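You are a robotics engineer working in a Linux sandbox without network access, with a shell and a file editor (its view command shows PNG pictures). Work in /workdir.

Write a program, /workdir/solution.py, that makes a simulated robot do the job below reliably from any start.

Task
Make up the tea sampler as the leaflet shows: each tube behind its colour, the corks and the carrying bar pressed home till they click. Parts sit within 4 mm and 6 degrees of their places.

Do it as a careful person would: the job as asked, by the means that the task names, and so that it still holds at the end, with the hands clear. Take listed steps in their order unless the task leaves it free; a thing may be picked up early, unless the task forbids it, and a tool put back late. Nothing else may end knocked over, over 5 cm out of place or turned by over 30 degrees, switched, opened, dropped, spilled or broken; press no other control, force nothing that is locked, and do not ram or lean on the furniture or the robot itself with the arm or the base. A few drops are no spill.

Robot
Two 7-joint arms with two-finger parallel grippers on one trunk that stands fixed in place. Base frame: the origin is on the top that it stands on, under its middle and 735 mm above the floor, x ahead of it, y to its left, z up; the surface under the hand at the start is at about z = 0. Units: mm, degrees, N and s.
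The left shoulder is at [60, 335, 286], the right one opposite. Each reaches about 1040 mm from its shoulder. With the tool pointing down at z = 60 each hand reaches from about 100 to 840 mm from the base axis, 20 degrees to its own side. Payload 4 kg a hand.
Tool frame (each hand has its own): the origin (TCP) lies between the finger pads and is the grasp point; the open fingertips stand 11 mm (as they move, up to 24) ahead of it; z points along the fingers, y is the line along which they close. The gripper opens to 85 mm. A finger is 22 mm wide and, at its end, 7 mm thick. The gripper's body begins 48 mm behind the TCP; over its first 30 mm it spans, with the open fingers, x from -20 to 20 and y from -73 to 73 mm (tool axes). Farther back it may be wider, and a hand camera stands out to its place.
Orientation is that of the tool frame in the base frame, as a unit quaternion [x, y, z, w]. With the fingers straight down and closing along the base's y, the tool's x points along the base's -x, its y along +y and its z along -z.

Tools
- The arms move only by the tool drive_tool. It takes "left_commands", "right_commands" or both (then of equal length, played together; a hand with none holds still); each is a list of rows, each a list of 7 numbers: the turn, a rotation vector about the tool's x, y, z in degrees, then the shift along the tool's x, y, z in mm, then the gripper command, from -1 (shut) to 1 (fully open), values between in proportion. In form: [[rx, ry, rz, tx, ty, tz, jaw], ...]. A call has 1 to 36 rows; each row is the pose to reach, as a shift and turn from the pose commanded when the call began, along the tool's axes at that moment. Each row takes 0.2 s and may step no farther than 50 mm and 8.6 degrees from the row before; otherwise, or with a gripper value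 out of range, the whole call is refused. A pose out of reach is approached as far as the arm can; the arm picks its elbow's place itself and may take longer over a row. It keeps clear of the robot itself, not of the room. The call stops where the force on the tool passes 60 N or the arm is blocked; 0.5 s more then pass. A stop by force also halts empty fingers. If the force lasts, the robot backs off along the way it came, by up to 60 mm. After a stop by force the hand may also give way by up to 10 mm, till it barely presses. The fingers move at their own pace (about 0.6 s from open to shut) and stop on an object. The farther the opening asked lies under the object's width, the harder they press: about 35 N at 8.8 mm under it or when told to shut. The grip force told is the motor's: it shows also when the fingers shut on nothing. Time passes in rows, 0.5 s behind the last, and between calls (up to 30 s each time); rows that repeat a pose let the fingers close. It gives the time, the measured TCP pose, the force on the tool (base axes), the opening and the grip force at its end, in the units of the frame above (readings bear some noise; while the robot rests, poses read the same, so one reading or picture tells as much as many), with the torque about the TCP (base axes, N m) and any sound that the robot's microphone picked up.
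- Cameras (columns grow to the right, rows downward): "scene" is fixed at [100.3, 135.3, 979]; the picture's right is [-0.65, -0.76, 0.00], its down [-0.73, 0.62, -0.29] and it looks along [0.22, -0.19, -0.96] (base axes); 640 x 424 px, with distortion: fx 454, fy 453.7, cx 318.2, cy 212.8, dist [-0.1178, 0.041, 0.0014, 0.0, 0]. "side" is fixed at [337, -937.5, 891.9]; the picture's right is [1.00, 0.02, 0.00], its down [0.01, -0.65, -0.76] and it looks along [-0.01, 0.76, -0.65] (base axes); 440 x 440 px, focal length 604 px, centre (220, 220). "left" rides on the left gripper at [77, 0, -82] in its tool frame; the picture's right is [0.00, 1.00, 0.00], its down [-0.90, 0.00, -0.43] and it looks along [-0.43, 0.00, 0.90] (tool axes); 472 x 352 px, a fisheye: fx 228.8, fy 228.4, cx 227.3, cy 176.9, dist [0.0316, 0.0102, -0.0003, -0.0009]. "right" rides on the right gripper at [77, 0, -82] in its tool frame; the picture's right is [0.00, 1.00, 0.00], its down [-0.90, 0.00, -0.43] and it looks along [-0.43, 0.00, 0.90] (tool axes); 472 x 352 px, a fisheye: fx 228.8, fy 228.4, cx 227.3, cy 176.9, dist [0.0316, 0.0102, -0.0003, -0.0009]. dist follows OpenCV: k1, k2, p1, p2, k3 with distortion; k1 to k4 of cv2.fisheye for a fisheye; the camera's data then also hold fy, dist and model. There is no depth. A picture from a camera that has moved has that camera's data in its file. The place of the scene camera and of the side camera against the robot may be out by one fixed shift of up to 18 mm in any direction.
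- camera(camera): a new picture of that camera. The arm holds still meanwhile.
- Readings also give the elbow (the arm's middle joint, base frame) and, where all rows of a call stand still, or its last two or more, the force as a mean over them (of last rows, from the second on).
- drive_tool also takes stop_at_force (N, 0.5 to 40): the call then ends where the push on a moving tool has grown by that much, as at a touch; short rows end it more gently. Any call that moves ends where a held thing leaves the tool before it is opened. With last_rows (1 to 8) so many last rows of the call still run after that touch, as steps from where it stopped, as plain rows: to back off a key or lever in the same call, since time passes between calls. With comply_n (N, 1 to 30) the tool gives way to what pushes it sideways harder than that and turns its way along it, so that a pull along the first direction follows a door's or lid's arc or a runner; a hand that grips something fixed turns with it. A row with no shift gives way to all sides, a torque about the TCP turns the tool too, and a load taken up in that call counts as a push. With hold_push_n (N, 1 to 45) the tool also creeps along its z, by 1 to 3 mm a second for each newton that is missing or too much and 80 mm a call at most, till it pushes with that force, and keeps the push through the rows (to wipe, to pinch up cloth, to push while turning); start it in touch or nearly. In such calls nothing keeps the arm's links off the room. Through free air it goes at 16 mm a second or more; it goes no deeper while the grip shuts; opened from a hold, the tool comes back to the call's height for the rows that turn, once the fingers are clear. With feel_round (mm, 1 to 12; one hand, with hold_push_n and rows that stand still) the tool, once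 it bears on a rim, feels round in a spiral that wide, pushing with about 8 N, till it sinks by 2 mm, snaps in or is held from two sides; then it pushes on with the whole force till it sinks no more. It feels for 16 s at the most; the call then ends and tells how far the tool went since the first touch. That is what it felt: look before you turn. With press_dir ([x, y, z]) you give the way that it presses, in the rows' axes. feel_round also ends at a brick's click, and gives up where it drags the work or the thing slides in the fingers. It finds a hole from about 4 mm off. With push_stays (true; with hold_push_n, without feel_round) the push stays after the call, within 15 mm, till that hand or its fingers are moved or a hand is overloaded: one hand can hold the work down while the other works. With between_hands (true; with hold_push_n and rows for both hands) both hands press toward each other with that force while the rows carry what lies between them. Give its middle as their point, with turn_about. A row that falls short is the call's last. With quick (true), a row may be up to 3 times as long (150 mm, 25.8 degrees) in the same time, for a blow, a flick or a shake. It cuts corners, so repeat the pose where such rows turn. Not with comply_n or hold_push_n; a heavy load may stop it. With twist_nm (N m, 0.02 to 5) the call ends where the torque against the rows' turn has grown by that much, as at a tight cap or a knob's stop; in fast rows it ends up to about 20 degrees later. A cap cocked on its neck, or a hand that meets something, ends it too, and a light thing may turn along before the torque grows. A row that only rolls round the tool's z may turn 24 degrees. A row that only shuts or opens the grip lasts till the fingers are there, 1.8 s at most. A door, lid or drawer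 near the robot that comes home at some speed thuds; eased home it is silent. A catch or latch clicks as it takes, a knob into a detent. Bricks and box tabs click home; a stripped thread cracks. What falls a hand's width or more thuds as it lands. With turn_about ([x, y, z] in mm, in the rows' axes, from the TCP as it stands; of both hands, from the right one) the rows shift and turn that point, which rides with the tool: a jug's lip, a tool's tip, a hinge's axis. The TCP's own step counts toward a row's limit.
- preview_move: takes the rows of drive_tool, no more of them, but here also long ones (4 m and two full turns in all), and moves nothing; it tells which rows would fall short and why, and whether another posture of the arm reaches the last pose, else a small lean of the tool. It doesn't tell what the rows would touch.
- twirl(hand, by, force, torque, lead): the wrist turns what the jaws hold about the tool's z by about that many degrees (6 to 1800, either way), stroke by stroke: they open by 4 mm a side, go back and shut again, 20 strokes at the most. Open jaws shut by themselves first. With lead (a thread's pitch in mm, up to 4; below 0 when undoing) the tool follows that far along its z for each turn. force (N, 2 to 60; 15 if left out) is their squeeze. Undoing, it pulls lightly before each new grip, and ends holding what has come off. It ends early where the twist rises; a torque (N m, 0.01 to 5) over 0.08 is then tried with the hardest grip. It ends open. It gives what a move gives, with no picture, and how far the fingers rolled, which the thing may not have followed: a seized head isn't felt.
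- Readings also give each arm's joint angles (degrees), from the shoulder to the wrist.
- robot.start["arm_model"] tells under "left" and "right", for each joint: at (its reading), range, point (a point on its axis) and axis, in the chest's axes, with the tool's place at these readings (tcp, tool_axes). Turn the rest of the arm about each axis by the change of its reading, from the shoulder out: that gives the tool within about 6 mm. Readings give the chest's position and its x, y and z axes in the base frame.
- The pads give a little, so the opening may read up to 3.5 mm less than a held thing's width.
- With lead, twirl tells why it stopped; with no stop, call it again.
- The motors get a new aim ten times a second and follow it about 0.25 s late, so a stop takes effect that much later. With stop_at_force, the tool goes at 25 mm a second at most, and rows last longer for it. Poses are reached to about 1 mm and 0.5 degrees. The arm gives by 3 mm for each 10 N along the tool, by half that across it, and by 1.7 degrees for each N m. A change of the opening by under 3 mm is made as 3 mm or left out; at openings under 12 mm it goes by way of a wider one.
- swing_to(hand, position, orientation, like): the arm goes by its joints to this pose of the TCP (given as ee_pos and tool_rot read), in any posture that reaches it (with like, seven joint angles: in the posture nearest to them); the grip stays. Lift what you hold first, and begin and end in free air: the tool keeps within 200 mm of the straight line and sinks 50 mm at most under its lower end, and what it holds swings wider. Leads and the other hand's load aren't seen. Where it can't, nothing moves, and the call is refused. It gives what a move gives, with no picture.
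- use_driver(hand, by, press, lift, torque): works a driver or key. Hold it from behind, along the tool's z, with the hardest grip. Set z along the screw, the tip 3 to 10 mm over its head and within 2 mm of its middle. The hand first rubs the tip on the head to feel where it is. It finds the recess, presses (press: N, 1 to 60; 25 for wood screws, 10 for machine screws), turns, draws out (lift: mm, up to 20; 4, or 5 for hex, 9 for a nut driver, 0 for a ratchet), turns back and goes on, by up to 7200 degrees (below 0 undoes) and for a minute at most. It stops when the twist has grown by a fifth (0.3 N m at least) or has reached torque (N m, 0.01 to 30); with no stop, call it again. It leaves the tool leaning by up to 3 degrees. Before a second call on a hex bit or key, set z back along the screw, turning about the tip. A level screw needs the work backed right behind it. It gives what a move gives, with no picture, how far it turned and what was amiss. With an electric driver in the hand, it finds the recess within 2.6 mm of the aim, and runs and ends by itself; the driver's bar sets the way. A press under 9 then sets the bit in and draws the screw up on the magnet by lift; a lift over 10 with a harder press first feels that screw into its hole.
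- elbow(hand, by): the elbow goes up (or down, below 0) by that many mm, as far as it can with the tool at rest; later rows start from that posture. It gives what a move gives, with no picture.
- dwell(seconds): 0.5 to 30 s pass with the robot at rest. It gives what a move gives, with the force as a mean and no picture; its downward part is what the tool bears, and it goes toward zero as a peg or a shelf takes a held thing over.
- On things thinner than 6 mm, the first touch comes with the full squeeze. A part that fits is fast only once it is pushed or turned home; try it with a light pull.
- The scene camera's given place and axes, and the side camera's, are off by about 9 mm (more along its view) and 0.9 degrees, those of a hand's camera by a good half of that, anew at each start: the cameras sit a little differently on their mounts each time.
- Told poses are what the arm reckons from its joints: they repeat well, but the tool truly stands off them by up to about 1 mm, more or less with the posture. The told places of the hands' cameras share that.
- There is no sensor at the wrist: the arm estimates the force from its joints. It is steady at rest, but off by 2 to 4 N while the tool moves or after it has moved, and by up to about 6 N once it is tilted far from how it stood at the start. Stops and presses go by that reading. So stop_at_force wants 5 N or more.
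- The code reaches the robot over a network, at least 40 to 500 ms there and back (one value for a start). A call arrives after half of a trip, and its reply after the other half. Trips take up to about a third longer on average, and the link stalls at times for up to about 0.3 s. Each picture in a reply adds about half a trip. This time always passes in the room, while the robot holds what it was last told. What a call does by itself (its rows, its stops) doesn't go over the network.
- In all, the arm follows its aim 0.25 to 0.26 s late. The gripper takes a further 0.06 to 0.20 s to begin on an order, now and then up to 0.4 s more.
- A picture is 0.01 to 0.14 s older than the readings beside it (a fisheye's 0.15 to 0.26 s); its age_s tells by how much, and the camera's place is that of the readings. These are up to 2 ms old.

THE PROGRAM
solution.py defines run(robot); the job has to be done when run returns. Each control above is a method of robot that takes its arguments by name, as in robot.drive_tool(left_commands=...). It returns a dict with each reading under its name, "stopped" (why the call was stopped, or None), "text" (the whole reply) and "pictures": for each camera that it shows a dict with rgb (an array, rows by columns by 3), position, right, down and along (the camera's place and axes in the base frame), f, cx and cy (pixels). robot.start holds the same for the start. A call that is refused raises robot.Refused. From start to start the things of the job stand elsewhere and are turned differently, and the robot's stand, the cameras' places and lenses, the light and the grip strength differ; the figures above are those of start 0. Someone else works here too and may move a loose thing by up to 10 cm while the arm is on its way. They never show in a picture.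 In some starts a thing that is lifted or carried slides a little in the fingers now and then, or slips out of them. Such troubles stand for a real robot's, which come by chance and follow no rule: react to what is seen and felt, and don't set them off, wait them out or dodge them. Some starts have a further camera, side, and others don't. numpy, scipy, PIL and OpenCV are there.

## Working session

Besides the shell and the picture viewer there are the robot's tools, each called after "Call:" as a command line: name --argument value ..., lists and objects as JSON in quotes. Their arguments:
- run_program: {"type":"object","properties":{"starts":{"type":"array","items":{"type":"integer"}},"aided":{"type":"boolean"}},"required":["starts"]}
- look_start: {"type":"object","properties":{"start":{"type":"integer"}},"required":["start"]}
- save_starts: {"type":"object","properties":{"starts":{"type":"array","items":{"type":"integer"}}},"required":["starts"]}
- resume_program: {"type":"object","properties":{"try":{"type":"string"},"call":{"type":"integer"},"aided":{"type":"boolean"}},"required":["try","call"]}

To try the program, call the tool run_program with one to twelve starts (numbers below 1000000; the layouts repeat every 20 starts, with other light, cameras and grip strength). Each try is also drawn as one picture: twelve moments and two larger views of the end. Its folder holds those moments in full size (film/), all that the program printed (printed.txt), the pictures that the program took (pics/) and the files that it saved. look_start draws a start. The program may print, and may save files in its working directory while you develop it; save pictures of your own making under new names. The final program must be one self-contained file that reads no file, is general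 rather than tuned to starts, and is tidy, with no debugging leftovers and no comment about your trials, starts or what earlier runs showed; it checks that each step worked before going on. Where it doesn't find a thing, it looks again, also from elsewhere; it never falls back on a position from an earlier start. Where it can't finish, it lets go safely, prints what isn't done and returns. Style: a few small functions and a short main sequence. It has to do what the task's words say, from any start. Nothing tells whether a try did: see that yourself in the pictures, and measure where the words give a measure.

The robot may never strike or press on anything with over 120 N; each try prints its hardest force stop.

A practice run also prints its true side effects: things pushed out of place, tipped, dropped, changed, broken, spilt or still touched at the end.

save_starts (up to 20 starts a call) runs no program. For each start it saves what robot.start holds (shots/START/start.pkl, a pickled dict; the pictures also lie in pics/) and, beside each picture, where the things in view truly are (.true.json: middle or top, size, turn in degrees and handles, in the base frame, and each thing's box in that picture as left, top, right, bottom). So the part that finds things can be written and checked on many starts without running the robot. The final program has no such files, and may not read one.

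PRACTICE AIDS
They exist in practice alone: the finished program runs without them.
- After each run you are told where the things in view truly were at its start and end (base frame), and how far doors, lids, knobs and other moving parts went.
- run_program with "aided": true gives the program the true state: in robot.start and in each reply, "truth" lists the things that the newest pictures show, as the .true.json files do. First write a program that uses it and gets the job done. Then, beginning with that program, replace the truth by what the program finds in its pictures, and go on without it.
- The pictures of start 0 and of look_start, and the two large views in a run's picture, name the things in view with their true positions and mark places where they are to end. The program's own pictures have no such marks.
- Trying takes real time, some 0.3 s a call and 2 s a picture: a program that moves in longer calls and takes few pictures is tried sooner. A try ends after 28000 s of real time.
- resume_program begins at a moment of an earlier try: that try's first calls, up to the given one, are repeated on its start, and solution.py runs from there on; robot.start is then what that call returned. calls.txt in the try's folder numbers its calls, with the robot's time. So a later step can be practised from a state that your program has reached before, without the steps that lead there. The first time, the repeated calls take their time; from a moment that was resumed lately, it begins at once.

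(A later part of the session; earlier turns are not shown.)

```bash
cd /workdir && cat src/main.py
```

```text
"""Makes up the tea sampler: hole plate, five tubes, five corks, carrying bar.

Parts are found by matching their outlines to the edges in the hand cameras' pictures. Each
camera is first calibrated on the rack's colour labels. Units are mm, degrees and N.
"""
from collections import namedtuple
from contextlib import suppress
from itertools import product

import cv2
import numpy as np
from scipy import ndimage
from scipy.spatial.transform import Rotation

# The kit. A part's frame lies in the middle of its top, with y along its length; the rack's
# lies in its middle pocket, with the labels toward -x.
BOARD_Z, RACK_Z, POST_TOP_Z = 9.0, 33.0, 149.0
SLOTS = 43.0 * np.arange(-2, 3)
POST_Y, LABEL_X = 118.0, -39.0
BASE, ROW = (-7.3, 42.5, 135.0), (0.0, 0.0, POST_Y)     # blocks: middle x, half width, half length
WALL_X = 17.6           # the middle of the plate's wall beside a hole
FINGER_REACH = 23.0     # the fingertips stand this far beyond the TCP
CLEAR_Z = 200.0         # an empty hand passes over everything at this height
SWING_Z = 240.0         # and at this one it may also sink, as when the arm changes its posture
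LEAST_REACH = 250.0     # the elbow can't fold the wrist nearer to the shoulder


class Setback(Exception):
    """A step didn't work."""


# ---------------------------------------------------------------- poses (4 x 4 matrices)

def motion(x=0.0, y=0.0, z=0.0, rx=0.0, ry=0.0, rz=0.0):
    pose = np.eye(4)
    pose[:3, :3] = Rotation.from_rotvec([rx, ry, rz], degrees=True).as_matrix()
    pose[:3, 3] = x, y, z
    return pose


def carry(pose, points):
    return np.asarray(points) @ pose[:3, :3].T + pose[:3, 3]


def between(a, b):
    return np.linalg.inv(a) @ b


def change(a, b):
    """The arguments of the motion that leads from one pose to another."""
    step = between(a, b)
    return np.r_[step[:3, 3], Rotation.from_matrix(step[:3, :3]).as_rotvec(degrees=True)]


def heading(pose):
    return np.degrees(np.arctan2(-pose[0, 1], pose[1, 1]))


def leans(pose):
    return abs(pose[2, 0]) > np.sin(np.radians(8))


def level(pose, z, x=0.0, y=0.0, turn=0.0):
    """An upright pose at height z, shifted and turned in the plane of the given one."""
    return motion(*pose[:2, 3], z, rz=heading(pose)) @ motion(x, y, rz=turn)


# ---------------------------------------------------------------- outlines: rows of point and direction

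def line(a, b, gap):
    a, b = np.array(a, float), np.array(b, float)
    length = np.linalg.norm(b - a)
    count = max(3, int(length / gap))
    along = (np.arange(count)[:, None] + 1) / (count + 1)
    return np.hstack([a + along * (b - a), np.tile((b - a) / length, (count, 1))])


def box(x, y, z, width, length, gap_across, gap_along):
    corners = [(x + i * width / 2, y + j * length / 2, z) for i, j in ((1, 1), (-1, 1), (-1, -1), (1, -1))]
    return np.vstack([line(corners[k - 1], corners[k], gap_across if k % 2 else gap_along) for k in range(4)])


def ring(y, z, radius, count):
    a = np.arange(count) * 2 * np.pi / count
    return np.column_stack([radius * np.cos(a), y + radius * np.sin(a), 0 * a + z, -np.sin(a), np.cos(a), 0 * a])


def labels_outline(eye):
    return np.vstack([box(LABEL_X, y, 0, 14.4, 34.4, 3, 3) for y in SLOTS])


def plate_outline(eye):
    return np.vstack([box(0, 0, 0, 44, 260, 6, 6)] + [ring(y, 0, 13.3, 28) for y in SLOTS]
                     + [ring(y, 0, 4.5, 10) for y in (-POST_Y, POST_Y)])


def tube_outline(eye):
    """The two edges of the colour band, as far as they face the eye; from right above, the rim too."""
    band = np.vstack([ring(0, z, 12.7, 40) for z in (-24, -42)])
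    facing = ((eye[:2] - band[:, :2]) * band[:, :2]).sum(1) > 0
    return band[facing] if facing.any() else np.vstack([band, ring(0, 0, 12.3, 40)])


def cork_outline(eye):
    return ring(0, -1, 12.9, 36)


def bar_outline(eye):
    return box(0, 0, -1.2, 17.8, 259.2, 1.5, 6)


# match: the least score that counts as seen. width, opening: of the fingers on it and round it.
# depth: from top to foot. grip: the TCP above the top. rest_z, seat_z: the top as laid out and
# when home. entry_z: where the foot meets its place. area: where to look, in the rack's frame.
Part = namedtuple("Part", "name outline match long clicks width opening depth grip rest_z entry_z seat_z area")
PLATE = Part("hole plate", plate_outline, 0.5, True, False, 44, 53, 8, 9, 25, POST_TOP_Z, 75, (-110, 0))
TUBE = Part("tube", tube_outline, 0.3, False, False, 25, 39, 95, 1, 104, 75, 122, (-80, 260))
CORK = Part("cork", cork_outline, 0.42, False, True, 27, 40, 26, 10, 35, 122, 136, (-80, -265))
BAR = Part("carrying bar", bar_outline, 0.55, True, True, 18, 32, 17, 9, 34, POST_TOP_Z, 155.5, (-170, 0))
PLATE_BY_WALL = PLATE._replace(width=9.5, opening=24)      # held with one finger in the middle hole


# ---------------------------------------------------------------- seeing

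def camera_pose(picture):
    pose = motion(*picture["position"])
    pose[:3, :3] = Rotation.from_matrix(np.column_stack([picture[k] for k in ("right", "down", "along")])).as_matrix()
    return pose


class View:
    """A picture from a hand's camera, with the hand's pose and opening at that moment."""

    def __init__(self, picture, hand):
        self.lens, self.rgb = picture, picture["rgb"].astype(np.float32)
        self.camera, self.mount, self.opening = hand.camera, hand.mount, hand.width
        self.hand = camera_pose(picture) @ np.linalg.inv(hand.camera)
        self.hand[:3, 3] = hand.pose[:3, 3]

    @property
    def pose(self):
        return self.hand @ self.camera @ motion(*self.mount)

    def project(self, points):
        q = carry(np.linalg.inv(self.pose), points)
        off_axis = np.hypot(q[..., 0], q[..., 1]) + 1e-9
        angle = np.arctan2(off_axis, q[..., 2])
        gain = angle * np.polyval([*self.lens["dist"][::-1], 1], angle ** 2) / off_axis
        return np.stack([self.lens["cx"] + self.lens["f"] * gain * q[..., 0],
                         self.lens["cy"] + self.lens["fy"] * gain * q[..., 1]], -1)

    def visible(self, points):
        """Which points lie in the picture and not behind the gripper."""
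        pixels = self.project(points)
        seen = np.all((pixels > 5) & (pixels < np.array(self.rgb.shape[1::-1]) - 6), -1)
        seen &= np.linalg.norm(pixels - [self.lens["cx"], self.lens["cy"]], axis=-1) < 1.04 * self.lens["f"]
        eye = between(self.hand, self.pose)[:3, 3]
        rays = carry(np.linalg.inv(self.hand), points) - eye
        for x in (-12, 0, 12):
            share = (x - eye[0]) / np.maximum(rays[..., 0], 1e-6)
            aside = abs(eye[1] + share * rays[..., 1]) - self.opening / 2
            up = eye[2] + share * rays[..., 2] + 25.5 - 12 * (self.opening / 85) ** 2
            finger = (up > 0) & (aside > -1) & (aside < 11 + 1.2 * np.maximum(up - 20, 0))
            seen &= ~((share < 1) & (finger | (up > 72)))
        return seen

    def colours(self, pixels):
        return np.stack([ndimage.map_coordinates(self.rgb[..., c], [pixels[..., 1], pixels[..., 0]], order=1)
                         for c in range(3)], -1)

    def edge_field(self, grid):
        """Edges on a grid of points, as complex numbers: twice their direction, and of size 1 if clear."""
        flat = cv2.remap(np.log(self.rgb + 25), self.project(grid).astype(np.float32), None, cv2.INTER_LINEAR)
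        flat = cv2.GaussianBlur(flat, None, 0.8)
        slope = np.gradient(flat, axis=0) + 1j * np.gradient(flat, axis=1)
        return self.visible(grid) * (slope ** 2).sum(-1) / ((abs(slope) ** 2).sum(-1) + 0.025 ** 2)

    def trace(self, outline, pose, reach):
        """Outline points with an edge within reach, its pixels and normals, and how many were tried."""
        rows = outline(between(pose, self.pose)[:3, 3])
        rows = rows[self.visible(carry(pose, rows[:, :3]))]
        pixels = self.project(carry(pose, rows[:, :3]))
        along = self.project(carry(pose, rows[:, :3] + 0.1 * rows[:, 3:])) - pixels
        along /= np.linalg.norm(along, axis=1, keepdims=True) + 1e-12
        normal = along[:, ::-1] * [1, -1]
        steps = np.arange(-reach - 1, reach + 1.1, 0.5)
        across = pixels[:, None] + normal[:, None] * steps[:, None]
        profile = np.log(sum(self.colours(across + k * along[:, None]) for k in (-1, 0, 1)) / 3 + 60)
        slope = np.linalg.norm(ndimage.gaussian_filter1d(profile, 1.2, 1, order=1, mode="nearest"), axis=2)
        peak = np.argmax(slope[:, 2:-2], 1) + 2
        a, b, c = (slope[np.arange(len(peak)), peak + k] for k in (-1, 0, 1))
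        offset = steps[peak] + 0.25 * (a - c) / np.minimum(a - 2 * b + c, -1e-9)
        found = (b >= a) & (b >= c) & (b > 0.01)
        return rows[found, :3], (pixels + normal * offset[:, None])[found], normal[found], len(rows)


def search(views, outline, around, span, turns=(0,), count=1, cell=1.0):
    """The best places for an outline within span (x, y) of a pose and level with it, with scores."""
    rows = outline(np.array([0.0, 0.0, 1e4]))
    half = int(np.linalg.norm(rows[:, :2], axis=1).max() / cell) + 2
    xs, ys = (cell * np.arange(-int(s / cell) - half, int(s / cell) + half + 1) for s in span)
    grid = np.stack(np.meshgrid(xs, ys, [0.0], indexing="ij"), -1)[:, :, 0]
    scores = np.zeros((len(turns), len(xs), len(ys)), np.float32)
    for z in np.unique(rows[:, 2]):
        field = sum(view.edge_field(carry(around, grid + [0, 0, z])) for view in views) / len(views)
        layer = rows[rows[:, 2] == z]
        for score, turn in zip(scores, turns):
            spin = np.exp(1j * np.radians(turn))
            spots = (layer[:, 0] + 1j * layer[:, 1]) * spin / cell + half * (1 + 1j)
            kernel = np.zeros((2 * half + 1,) * 2, complex)
            np.add.at(kernel, (np.rint(spots.real).astype(int), np.rint(spots.imag).astype(int)),
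                      -((layer[:, 3] + 1j * layer[:, 4]) * spin) ** 2 / len(rows))
            for side in (np.real, np.imag):
                score += cv2.filter2D(np.float32(side(field)), -1, np.float32(side(kernel)))
    scores, grid = scores[:, half:-half, half:-half], grid[half:-half, half:-half]
    places = []
    for _ in range(count):
        k, i, j = np.unravel_index(np.argmax(scores), scores.shape)
        places.append((around @ motion(*grid[i, j], rz=turns[k]), float(scores[k, i, j])))
        scores[:, np.linalg.norm(grid - grid[i, j], axis=-1) < 26] = -1
    return places


def solve(misfit, start, slack, tolerance):
    """Robust least squares. Each unknown is held to zero within about its slack; no slack fixes it."""
    slack, x = np.array(slack, float), np.array(start, float)
    free = np.flatnonzero(slack)
    hold = slack[free] ** -2.0
    for _ in range(4):
        errors = misfit(x)
        slopes = np.column_stack([(misfit(x + 1e-3 * np.eye(len(x))[k]) - errors) / 1e-3 for k in free])
        weighted = slopes.T / (1 + (errors / tolerance) ** 2)
        x[free] -= np.linalg.solve(weighted @ slopes + np.diag(hold), weighted @ errors + hold * x[free])
    return x


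def edge_errors(views, traces, pose):
    return np.concatenate([((view.project(carry(pose, points)) - pixels) * normals).sum(1)
                           for view, (points, pixels, normals, _) in zip(views, traces)])


def refine(views, outline, pose, slack):
    """Fits a pose to the edges, with slack on its own axes. Also gives the share of the outline that fits."""
    shift = np.zeros(6)
    for reach in (3, 2, 2):
        traces = [view.trace(outline, pose @ motion(*shift), reach) for view in views]
        shift = solve(lambda x: edge_errors(views, traces, pose @ motion(*x)), shift, slack, reach / 5)
    pose = pose @ motion(*shift)
    return pose, np.sum(abs(edge_errors(views, traces, pose)) < 0.7) / max(30, sum(trace[3] for trace in traces))


def locate(views, outline, around, span, slack, turns=(0,), lifts=(0,), rolls=(0,), cell=1.0):
    """The outline's exact pose near a guess, and its score."""
    places = [search(views, outline, around @ motion(z=lift, ry=roll), span, turns, cell=cell)[0]
              for lift, roll in product(lifts, rolls)]
    pose, score = max(places, key=lambda place: place[1])
    return refine(views, outline, pose, slack)[0], score


def tints(view, points):
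    """Colours apart from their brightness."""
    logs = np.log(view.colours(view.project(points)) + 12)
    return logs - logs.mean(-1, keepdims=True)


def slot_by_colour(view, tube, label_tints):
    """The slot whose label has the colour of the tube's band, or None."""
    eye = between(tube, view.pose)[:2, 3]
    band = np.vstack([ring(0, z, 12.7, 40)[:, :3] for z in (-29, -33, -37)])
    band = band[band[:, :2] @ eye > 0.7 * 12.7 * np.linalg.norm(eye)]
    gaps = np.percentile(np.linalg.norm(tints(view, carry(tube, band))[:, None] - label_tints, axis=2), 35, axis=0)
    return SLOTS[np.argmin(gaps)] if gaps.min() < 0.3 else None


# ---------------------------------------------------------------- moving

class Hand:
    """One arm. In its poses the wrist lies toward z, the camera toward -x, and the fingers close along y."""

    TOOL = motion(ry=180)

    def __init__(self, robot, side, turn):
        self.robot, self.side, self.turn = robot, side, turn
        self.reply = robot.start
        self.aim, self.adrift, self.opening = self.pose, True, 85.0
        self.camera = between(self.pose, camera_pose(robot.start["pictures"][side]))
        self.mount = np.zeros(6)
        arm = robot.start["arm_model"][side]
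        self.shoulder = np.add(robot.start["chest position"], arm["point"][1])
        self.wrist = [0, 0, np.linalg.norm(np.subtract(arm["tcp"], arm["point"][5]))]
        self.rack = self.label_tints = self.held_width = self.taken_at = None
        self.clicked = False

    @property
    def pose(self):
        tool = motion(*self.reply[self.side + "_ee_pos"])
        tool[:3, :3] = Rotation.from_quat(self.reply[self.side + "_tool_rot"]).as_matrix()
        return tool @ self.TOOL

    @property
    def joints(self):
        return list(self.reply[self.side + "_joint angles"])

    @property
    def width(self):
        return self.reply[self.side + "_grip_width"]

    def reach(self, pose):
        return np.linalg.norm(carry(pose, self.wrist) - self.shoulder)

    def elbow_up(self, pose):
        """Rough joint angles for a pose that keep the elbow away from the robot's surroundings."""
        x, y = pose[:2, 3] - self.shoulder[:2]
        outward, turn = np.sign(self.turn) * np.array([np.degrees(np.arctan2(y, x)), heading(pose)])
        return [-15 - outward, 20, -20, 100, 10, 65, 170 + outward - turn]

    def call(self, control, **arguments):
        try:
            return getattr(self.robot, control)(**arguments)
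        except self.robot.Refused as refusal:
            raise Setback(f"{control} was refused: {refusal}")

    def look(self):
        return View(self.call("camera", camera=self.side)["pictures"][self.side], self)

< truncated lines 327-391 >
...------------------------------------- finding things

def sight_rack(view, around, span):
    """The rack's rough pose, or None."""
    rack, score = locate([view], labels_outline, level(around, RACK_Z), span, [9, 9, 0, 0, 0, 3],
                         turns=range(-45, 46, 3), cell=2.0)
    return rack if score > 0.76 else None


def find_rack(left, right):
    """Looks at the pictures from the start, then from further places."""
    ahead = motion(400)
    for hand in (left, right):
        rack = sight_rack(View(hand.robot.start["pictures"][hand.side], hand), ahead, (250, 350))
        if rack is not None:
            return rack
    for x, y in ((330, 130), (250, 200), (420, 200)):
        for hand in (left, right):
            hand.travel(motion(x, y * np.sign(hand.turn), 360), clear=300)
        for hand in (left, right):
            rack = sight_rack(hand.look(), ahead, (250, 350))
            if rack is not None:
                return rack
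    raise Setback("the rack can't be seen")


def calibrate(hand):
    """Fits the camera's mount and the rack's pose to views of the labels from several sides."""
    views, racks, s = [], [], np.sign(hand.turn)
    for x, y, z, turn in ((-20, 40, 280, 0), (-30, 110, 200, 0), (-30, -70, 200, 0), (-30, 0, 200, -45),
                          (-30, 0, 200, 45), (-110, 0, 200, 90), (0, 0, 200, 90)):
        hand.travel(level(hand.rack, z, x, s * y, s * turn), opening=85)
        view = hand.look()
        rack, score = locate([view], labels_outline, hand.rack, (30, 30), [9, 9, 9, 1, 1, 3],
                             turns=(-2, 0, 2), lifts=(-12, -4, 4, 12), cell=1.5)
        if score < 0.76:
            return False
        views.append(view)
        racks.append(rack)

    def misfit(x):
        hand.mount[:] = x[6:]
        return edge_errors(views, traces, hand.rack @ motion(*x[:6]))

    x = np.r_[np.zeros(6), hand.mount]
    for tolerance in (20, 1, 0.4):
        traces = [view.trace(labels_outline, rack, 2) for view, rack in zip(views, racks)]
        x = solve(misfit, x, [50, 50, 0, 0, 0, 10, 10, 10, 10, 1, 1, 1], tolerance)
        racks = [hand.rack @ motion(*x[:6])] * len(views)
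    fits = np.mean(abs(misfit(x)) < 1) > 0.8
    hand.rack = racks[0]
    hand.label_tints = np.array([np.median([tints(view, carry(hand.rack, box(LABEL_X, y, 0, 7, 24, 2, 2)[:, :3]))
                                            for view in views], axis=(0, 1)) for y in SLOTS])
    return fits


def refind_rack(hand, clear=CLEAR_Z):
    for x, y in ((-130, 0), (20, 60), (-60, -60)):
        goal = hand.aim.copy()
        goal[:3, 3] = level(hand.rack, 320, x, y)[:3, 3]
        hand.travel(goal, clear=clear)
        rack = sight_rack(hand.look(), hand.rack, (150, 150))
        if rack is not None:
            hand.rack = rack
            return
    raise Setback("the rack can't be seen")


def look_at_rack(hand, spot, clear=CLEAR_Z):
    """Takes a picture from a pose in the rack's frame, and brings the rack's pose up to date with it."""
    for _ in range(2):
        hand.travel(level(hand.rack, 0) @ spot, clear=clear)
        view = hand.look()
        rack, share = refine([view], labels_outline, hand.rack, [3, 3, 0, 0, 0, 0.3])
        if share > 0.6:
            hand.rack = rack
            return view
        refind_rack(hand, clear)
    raise Setback("the rack's labels don't show")


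def prepare(hand, rack):
    hand.rack = rack
    for _ in range(3):
        if calibrate(hand):
            return
        refind_rack(hand)
    raise Setback(f"the {hand.side} camera can't be calibrated")


def gap_to(rack, block, points):
    """How near points come to a block of the rack, seen from above."""
    beyond = abs(carry(np.linalg.inv(rack), points)[..., :2] - [block[0], 0]) - block[1:]
    return np.linalg.norm(np.maximum(beyond, 0), axis=-1).min()


def find(hand, part, attempt):
    """All loose parts of a kind, the clearest first. Each further attempt looks from elsewhere."""
    area = level(hand.rack, part.rest_z, *part.area)
    x, y, z = ((70, 0, 240), (40, -50, 260), (100, 50, 280))[attempt % 3]
    views = []
    for turn in (hand.turn / 2, hand.turn):
        hand.travel(level(area, z, x, y, turn), opening=85)
        views.append(hand.look())
    if part.long:
        places = search(views, part.outline, area, (130, 140), np.arange(-60, 61, 1.5), 4, cell=1.5)
    else:
        places = search(views, part.outline, area, (160, 170), count=12)
    return [pose for pose, score in places if score > 0.85 * part.match and gap_to(hand.rack, BASE, pose[:3, 3]) > 5]


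# ---------------------------------------------------------------- handling the parts

def grasp_of(part, pose, grip):
    grasp = pose @ motion(z=part.grip) @ grip
    return grasp @ motion(z=max(0, BOARD_Z + FINGER_REACH - grasp[2, 3]))


def viewpoint(hand, part, pose, grip):
    """Where the hand looks at a tube or a cork before it grips it."""
    back = -0.25 * carry(grip, hand.wrist)
    return motion(z=40) @ grasp_of(part, pose @ motion(*back[:2]), grip)


def room_at_cork(hand, pose, grip, others):
    """How far the fingers, the gripper and the camera stay from other corks and from the rack."""
    grasp = grasp_of(CORK, pose, grip)
    fingers = carry(grasp, [(x, y, -15) for x in (-8, 0, 8) for y in (-25, 25)])
    bulk = [carry(at, [(-77, 0, 82), (0, -35, 60), (0, 35, 60), (0, -20, 10), (0, 20, 10), (0, 0, 110)])
            for at in (grasp, viewpoint(hand, CORK, pose, grip))]
    gaps = [np.linalg.norm(fingers[:, :2] - other[:2, 3], axis=1).min() - 20 for other in others]
    return min(*gaps, 6, gap_to(hand.rack, BASE, fingers) - 6, gap_to(hand.rack, ROW, bulk) - 40)


def choose_grip(hand, part, pose, others, attempt):
    """The hand's turn and tilt on a part: as upright as the arm's reach and the neighbours allow."""
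    def cost(turn, tilt):
        grip = motion(rz=turn) @ motion(ry=tilt)
        cramp = max(0, LEAST_REACH - hand.reach(grasp_of(part, pose, grip)))
        room = room_at_cork(hand, pose, grip, others) if part is CORK else 0
        return abs(tilt) + abs(turn - hand.turn) / 6 + 5 * cramp - 4 * room

    if part is CORK:
        grips = product(range(-150, 1, 30), range(0, 26, 5))
    else:
        grips = product((hand.turn,) if part.long else (90, 75, 60), (0,) if part.long else range(-20, 21, 5))
    grips = sorted(grips, key=lambda grip: cost(*grip))
    turns = list(dict.fromkeys(turn for turn, _ in grips))
    turn, tilt = next(grip for grip in grips if grip[0] == turns[attempt % 3 if part is CORK else 0])
    return motion(rz=turn) @ motion(ry=tilt)


def inspect(hand, part, pose, grip):
    """Looks at a part from just above it. Gives its exact pose, or None if it isn't there, and the picture."""
    if part.long:
        views = []
        for y, z in ((0, CLEAR_Z), (25, pose[2, 3] + 55)):
            hand.travel(level(pose, z, 0, y) @ grip, part.opening)
            views.append(hand.look())
        roll = 45 if part is PLATE else 0
        pose, score = locate(views, part.outline, pose, (10, 10), [5, 5, 3, 1, roll / 5, 2], turns=range(-2, 3),
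                             lifts=range(-8, 17, 4), rolls=range(-roll, roll + 1, 15))
        pose = pose if leans(pose) else level(pose, pose[2, 3])
    else:
        hand.travel(viewpoint(hand, part, pose, grip), part.opening)
        views = [hand.look()]
        pose, score = locate(views, part.outline, pose, (4, 4), [5, 5, 0, 0, 0, 0])
    return pose if score > part.match else None, views[-1]


def pick(hand, part, pose, grip):
    """Grips and lifts a part. Gives its pose in the hand, with the fingers closing along its x."""
    grasp = grasp_of(part, pose, grip)
    hand.creep(grasp @ motion(z=26), part.opening)
    hand.move(grasp, step=5, stop_at_force=8)
    if hand.pose[2, 3] > grasp[2, 3] + 4:
        raise Setback("the fingers didn't get down to it")
    hand.move(opening=0)
    if not -4.5 < hand.width - part.width < 3:
        hand.move(opening=part.opening)
        raise Setback("the fingers missed it")
    held = between(hand.pose, pose @ motion(rz=heading(grip) - hand.turn if part is CORK else 0))
    held[1, 3] = between(grasp, pose)[1, 3]
    hand.held_width, hand.taken_at = hand.width, grasp
    hand.move(motion(z=30) @ hand.aim, step=15)
    return held


def carrying_height(part):
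    return max(CLEAR_Z, POST_TOP_Z + 18 + part.depth + part.grip)


def see_held(view, part, held):
    """The part's pose in the hand, as it may have slid. Of the bar too little shows to tell."""
    if part is BAR:
        return held
    span, slack = ((2, 6), [1, 3, 3, 2, 0, 1]) if part is PLATE else ((0, 0), [1, 0, 3, 0, 0, 0])
    pose, _ = locate([view], part.outline, view.hand @ held, span, slack, lifts=range(2, -11, -2))
    return between(view.hand, pose)


def line_up(hand, part, held, slot):
    """Sees the part and the rack in one picture. Gives the part's pose in the hand."""
    z = max(CLEAR_Z - part.grip, part.entry_z + 20 + part.depth)
    spot = motion(-130 - held[1, 3] if part.long else 0, slot, z) @ np.linalg.inv(held)
    return see_held(look_at_rack(hand, spot, carrying_height(part)), part, held)


def enter(hand, part, held, place):
    """Sets the held part's foot gently into the hole at a place. Tells whether it went in."""
    mouth = level(place, part.entry_z + part.depth) @ np.linalg.inv(held)
    hand.rise(mouth[2, 3] + 10)
    hand.move(motion(z=hand.aim[2, 3] - mouth[2, 3]) @ mouth)
    hand.move(motion(z=9) @ mouth, step=5, stop_at_force=8)
    if not hand.adrift:
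        hand.move(motion(z=-5) @ mouth, step=0.8, stop_at_force=5)
    if hand.adrift and part.long:
        held = see_held(hand.look(), part, held)
        if abs((hand.pose @ held)[2, 3] - part.entry_z - part.depth) < 3:
            hand.push(10, feel_round=4)
    return (hand.pose @ held)[2, 3] < part.entry_z + part.depth - 3


def insert(hand, part, held, slot):
    """Lowers the held part to its seat. Where it lands on the rim, it tries again a little beside."""
    for x, y in ((0, 0), (0, -1.5), (0, 1.5), (-1.5, 0), (1.5, 0), (0, -3), (0, 3)):
        held = line_up(hand, part, held, slot)
        if enter(hand, part, held, level(hand.rack, 0, x, slot + y)):
            hand.move(motion(z=part.seat_z - 8 - (hand.aim @ held)[2, 3]) @ hand.aim, step=4, stop_at_force=8)
            if (hand.pose @ held)[2, 3] > part.seat_z + 3:
                held = see_held(hand.look(), part, held)
            if (hand.pose @ held)[2, 3] < part.seat_z + 4:
                return
    raise Setback("it doesn't go in")


def press(hand):
    """Pushes harder and harder till it clicks."""
    for force in (12, 18, 24, 30, 38):
        if not hand.clicked:
            hand.push(force)
    return hand.clicked


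def is_in_place(hand, part, slot):
    """Whether the part shows in its place, from above or else from a second side."""
    for x, y in ((0, 0), (-15, -20 * np.sign(hand.turn))):
        view = look_at_rack(hand, motion(x, slot + y, CLEAR_Z + 30 * part.long, rz=hand.turn))
        place = level(hand.rack, part.seat_z, 0, slot)
        pose, score = locate([view], part.outline, place, (2, 2), [1, 1, 0, 0, 0, 0])
        if part is TUBE:
            if slot_by_colour(view, pose, hand.label_tints) == slot:
                return True
        elif score > 0.9 * part.match:
            return True
    return False


def tamp(hand, part, slot):
    """Presses a part that lies in its place with the shut fingers. Tells whether it clicked."""
    top = level(hand.rack, part.seat_z + FINGER_REACH, 0, slot, hand.turn)
    hand.travel(motion(z=20) @ top, opening=0)
    hand.move(motion(z=-6) @ top, step=3, stop_at_force=8)
    return press(hand)


def put_back(hand, part):
    """Sets a part that is still held down where it was taken, or else on what lies under it."""
    for _ in range(3):
        with suppress(Setback):
            if hand.held_width:
                hand.travel(motion(z=30) @ hand.taken_at, clear=carrying_height(part))
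                hand.move(motion(z=-3) @ hand.taken_at, step=4, stop_at_force=8)
                hand.let_go()
    if hand.held_width:
        hand.move(motion(z=BOARD_Z - hand.aim[2, 3]) @ hand.aim, step=8, stop_at_force=8)
        hand.let_go()


def fetch(hand, part, free, attempt):
    """Finds and lifts a part of a kind. Gives its pose in the hand and the free slot that it belongs in."""
    found = find(hand, part, attempt)
    for guess in found[:3]:
        grip = choose_grip(hand, part, guess, [other for other in found[:len(free)] if other is not guess], attempt)
        pose, view = inspect(hand, part, guess, grip)
        if pose is not None:
            slot = slot_by_colour(view, pose, hand.label_tints) if part is TUBE else free[0]
            if part is PLATE and (leans(pose) or attempt > 1):
                part, grip = PLATE_BY_WALL, motion(WALL_X * (-1) ** attempt) @ grip
            if slot in free:
                return pick(hand, part, pose, grip), slot
    raise Setback("none is in sight")


def fit_one(hand, part, free, attempt):
    """One attempt at one part. Gives the slot that it is home in, or None."""
    slot, hand.clicked = None, False
    try:
        held, slot = fetch(hand, part, free, attempt)
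        insert(hand, part, held, slot)
        if part.clicks and not press(hand):
            raise Setback("it doesn't click")
        hand.let_go()
    except Setback as setback:
        print(f"{part.name}: {setback}")
        put_back(hand, part)
    if slot is None or not is_in_place(hand, part, slot):
        return None
    if part.clicks and not (hand.clicked or tamp(hand, part, slot)):
        print(f"Not sure: a {part.name} is in its place and was pressed, but didn't click.")
    return slot


def fit_all(hand, part, slots):
    free = list(slots)
    while free:
        attempts = (fit_one(hand, part, free, attempt) for attempt in range(8))
        slot = next((slot for slot in attempts if slot is not None), None)
        if slot is None:
            raise Setback(f"no success with the {part.name}")
        free.remove(slot)


def run(robot):
    left, right = Hand(robot, "left", 90), Hand(robot, "right", -90)
    to_do = [(right, PLATE, [0]), (left, TUBE, SLOTS), (right, CORK, SLOTS), (right, BAR, [0])]
    try:
        left.rise(360)
        right.rise(360)
        left.rack = right.rack = find_rack(left, right)
        left.park()
        while to_do:
            hand, part, slots = to_do[0]
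            if hand.label_tints is None:
                prepare(hand, right.rack)
            fit_all(hand, part, slots)
            to_do.pop(0)
            if not to_do or to_do[0][0] is not hand:
                hand.park()
        print("All parts are in their places.")
    except Setback as setback:
        print(f"Stopped ({setback}). Not done: {', '.join(part.name for _, part, _ in to_do)}.")
        for hand in (left, right):
            with suppress(Setback):
                hand.rise(300)
```

```bash
cd /workdir && cat build.sh src/debug.py summ.py; ls; ls runs
```

```text
#!/bin/bash
cd /workdir; if [ "$1" = final ]; then cp src/main.py solution.py; else cat src/main.py src/debug.py $2 > solution.py; fi; python3 -m py_compile solution.py


# ---- development logging (not part of the final program)
import pickle as _pk, inspect as _in, traceback as _tb
np.set_printoptions(precision=2,suppress=True,linewidth=200)
_log=open('log.txt','w'); _n=[0,0]; _truth=[None]
def _w(*a): print(*a,file=_log,flush=True)
def _six(p): return np.r_[p[:3,3],Rotation.from_matrix(p[:3,:3]).as_rotvec(degrees=True)]
def _who():
    return [f.function for f in _in.stack(0)[2:] if f.function not in('call','push','look_at_rack','move','creep','rise','travel','look','<genexpr>','_call','_look','_f','_move','swing')][0]
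_c0=Hand.call
def _call(self,control,**a):
    _n[1]+=1
    r=_c0(self,control,**a); s=self.side
    if control=='camera':
        _truth[0]=r.get('truth'); return r
    extra=[l[:260].replace('the force on the tool changed by as much as was asked; the commanded pose now lies on the row\'s line, as far along as the tool got','touch') for l in r['text'].split('\n') if not l.startswith(('left_','right_','chest','time_s')) and 'joints allow a turn' not in l]
    g={k:v for k,v in a.items() if k in('stop_at_force','hold_push_n','feel_round')}
    _w(f"#{_n[1]} {r['time_s']} {s[0]} {_who()} {control if control!='drive_tool' else ''}",g or '',r[s+'_ee_pos'],'F',r[s+'_contact_force'],'w',r[s+'_grip_width'],r[s+'_gripper_force'],'el',np.round(r[s+'_elbow']).astype(int),'j',' '.join(f'{a:.0f}' for a in r[s+'_joint angles']),extra or '')
    return r
Hand.call=_call
_m0=Hand.move
def _move(self,goal=None,*a,**k):
    _m0(self,goal,*a,**k)
    if goal is not None and _who() in ('enter',): _w('       err',(self.pose-goal)[:3,3],change(goal,self.pose)[3:])
Hand.move=_move
_l0=Hand.look
def _look(self):
    v=_l0(self); _n[0]+=1; name=f'{_n[0]:03d}_{self.side[0]}_{_who()}'
    _pk.dump(dict(pic=v.lens,p=v.hand[:3,3],camera=self.camera,mount=self.mount.copy(),width=self.width,rack=self.rack,truth=_truth[0],tints=self.label_tints),open(name+'.pkl','wb'))
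    _w(f'#{_n[1]} PIC',name); return v
Hand.look=_look
def _wrap(name,show):
    f0=globals()[name]
    def _f(*a,**k):
        r=f0(*a,**k); _w('   ',name,show(r,*a,**k)); return r
    globals()[name]=_f
def _near(p):
    c=[t for t in (_truth[0] or []) if 'board' not in t['name'] and 'leaflet' not in t['name']]
    if not c: return ''
    t=min(c,key=lambda t:np.linalg.norm(np.array([*t['centre'][:2],t['foot_top_z'][1]])-p[:3,3]))
    return f"TRUE {t['name']} d {p[:3,3]-np.array([*t['centre'][:2],t['foot_top_z'][1]])} yaw {t['yaw']} tilt {t['tilt']}"
_wrap('locate',lambda r,v,o,around,*a,**k:f"{o.__name__} {_six(r[0])} score {r[1]:.2f} d {_six(between(around,r[0]))} {_near(r[0]) if o is not labels_outline else ''}")
_wrap('search',lambda r,v,o,*a,**k:' '.join(f"({p[0,3]:.0f},{p[1,3]:.0f}):{s:.2f}" for p,s in r) if len(r)>1 else '')
_s1=search
def search(v,o,around,span,turns=(0,),count=1,cell=1.0):
    return (_s1 if count>1 else _s1.__closure__[0].cell_contents)(v,o,around,span,turns,count,cell=cell)
_wrap('calibrate',lambda r,h:f"{r} rack {_six(h.rack)} mount {h.mount}")
_wrap('pick',lambda r,h,part,p,g:f"{part.name} held {_six(r)}")
_wrap('see_held',lambda r,v,part,held:f"{part.name} slid {_six(between(held,r))}")
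def _gaps(view,tube,label_tints):
    eye = between(tube, view.pose)[:2, 3]
    band = np.vstack([ring(0, z, 12.7, 40)[:, :3] for z in (-29, -33, -37)])
    band = band[band[:, :2] @ eye > 0.7 * 12.7 * np.linalg.norm(eye)]
    return np.percentile(np.linalg.norm(tints(view, carry(tube, band))[:, None] - label_tints, axis=2), 35, axis=0)
_wrap('slot_by_colour',lambda r,*a:f"{r} {_gaps(*a)}")
_wrap('enter',lambda r,h,part,held,place:f"{part.name} {r} off {between(level(place,part.entry_z+part.depth),h.pose@held)[:3,3]} clicked {h.clicked}")
_wrap('choose_grip',lambda r,h,part,p,*a:f'turn {heading(r):.0f} tilt {np.degrees(np.arcsin(-r[2,0])):.0f} reach {h.reach(grasp_of(part,p,r)):.0f}')
_wrap('press',lambda r,h:f'{r}')
_wrap('look_at_rack',lambda r,h,*a:f"rack {_six(h.rack)[[0,1,5]]} share {refine([r],labels_outline,h.rack,[3,3,0,0,0,.3])[1]:.2f}")
_wrap('is_in_place',lambda r,h,part,slot:f"{part.name} {slot} {r}")
_p0=print
def print(*a,**k):
    _p0(*a,**k)
    if 'file' not in k: _w('PRINT',*a)
_r0=run
def run(robot):
    _pk.dump(dict(robot.start),open('start.pkl','wb'))
    _r0(robot)
import sys,re
for run in sys.argv[1:]:
    L=open(run+'/log.txt').read().split('\n')
    ev=[]
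    for l in L:
        if l.startswith('PRINT') and 'made up' not in l and 'All parts' not in l: ev.append(l[6:70])
        elif ' enter ' in l and not l.startswith('#') and ' False off' in l: ev.append('RIM '+l.split('enter ')[1].split(' False')[0]+l.split('off')[1].split('clicked')[0].replace('  ',' '))
        elif 'see_held' in l and not l.startswith('#'):
            v=[float(x) for x in l.split('[')[1].split(']')[0].split()]
            if abs(v[2])>2.2 or max(map(abs,v))>2.5: ev.append('SLID '+l.split('see_held ')[1].split(' slid')[0]+str([round(x,1) for x in v]))
        elif 'press False' in l: ev.append('NOCLICK')
        elif 'is_in_place' in l and l.endswith('False'): ev.append(l.strip())
        elif 'calibrate False' in l: ev.append('CALFAIL')
        elif l.startswith('#') and ('thud' in l or 'left the tool' in l or 'out of reach' in l or 'blocked' in l or 'passed' in l): ev.append(' '.join(l.split()[:4])+' '+l[l.index('[',l.index(' j ')):][:70])
        elif l.startswith('#') and ' refind_rack ' in l and 'PIC' not in l: ev.append('REFIND')
    print(run.split('/')[-1],'|'.join(ev))
__pycache__
al.py
base.py
build.sh
cal.pkl
cal0.pkl
corkexp.py
corkexp2.py
corkstat.py
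drop.py
elb.py
fallen.py
gripmap.py
heldstat.py
heldstat2.py
heldstat3.py
mont.py
moved.py
o1.py
o10.py
o2.py
o3.py
o4.py
o5.py
o6.py
o7.py
o8.py
o9.py
off.py
offl.py
pics
posture.pkl
posture.py
posture2.py
res.py
rs.sh
runs
shares.py
shots
solution.py
src
start0
summ.py
t1.py
t2.py
t3.py
truth.py
v
vis0.py
x.py
x1.py
002_start5
003_start0
004_start0
005_start0
006_start0
007_start0
008_start0
008_start1
008_start10
008_start16
008_start2
008_start3
008_start5
008_start8
009_start8
010_start8
011_start8
012_start0
012_start8
013_start0
013_start11
013_start16
013_start5
013_start6
013_start9
014_start9
015_start9
016_start9
017_start9
018_start9
019_start16
019_start17
019_start2
019_start4
019_start6
019_start9
020_start12
020_start13
020_start14
020_start15
020_start18
020_start19
020_start21
020_start23
020_start25
020_start28
020_start37
020_start7
021_start40
021_start41
021_start42
021_start43
021_start44
021_start48
022_start28
022_start29
022_start30
022_start31
022_start36
022_start49
022_start50
022_start56
022_start57
022_start65
022_start68
022_start77
023_start60
023_start76
023_start88
023_start97
024_start60
024_start76
024_start88
024_start97
025_start60
025_start81
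025_start88
025_start97
026_start100
026_start101
026_start105
026_start106
026_start108
026_start109
026_start110
026_start111
026_start116
026_start117
026_start128
026_start129
027_start102
027_start103
027_start104
027_start107
027_start110
027_start112
027_start113
027_start114
027_start115
027_start118
027_start119
027_start129
```

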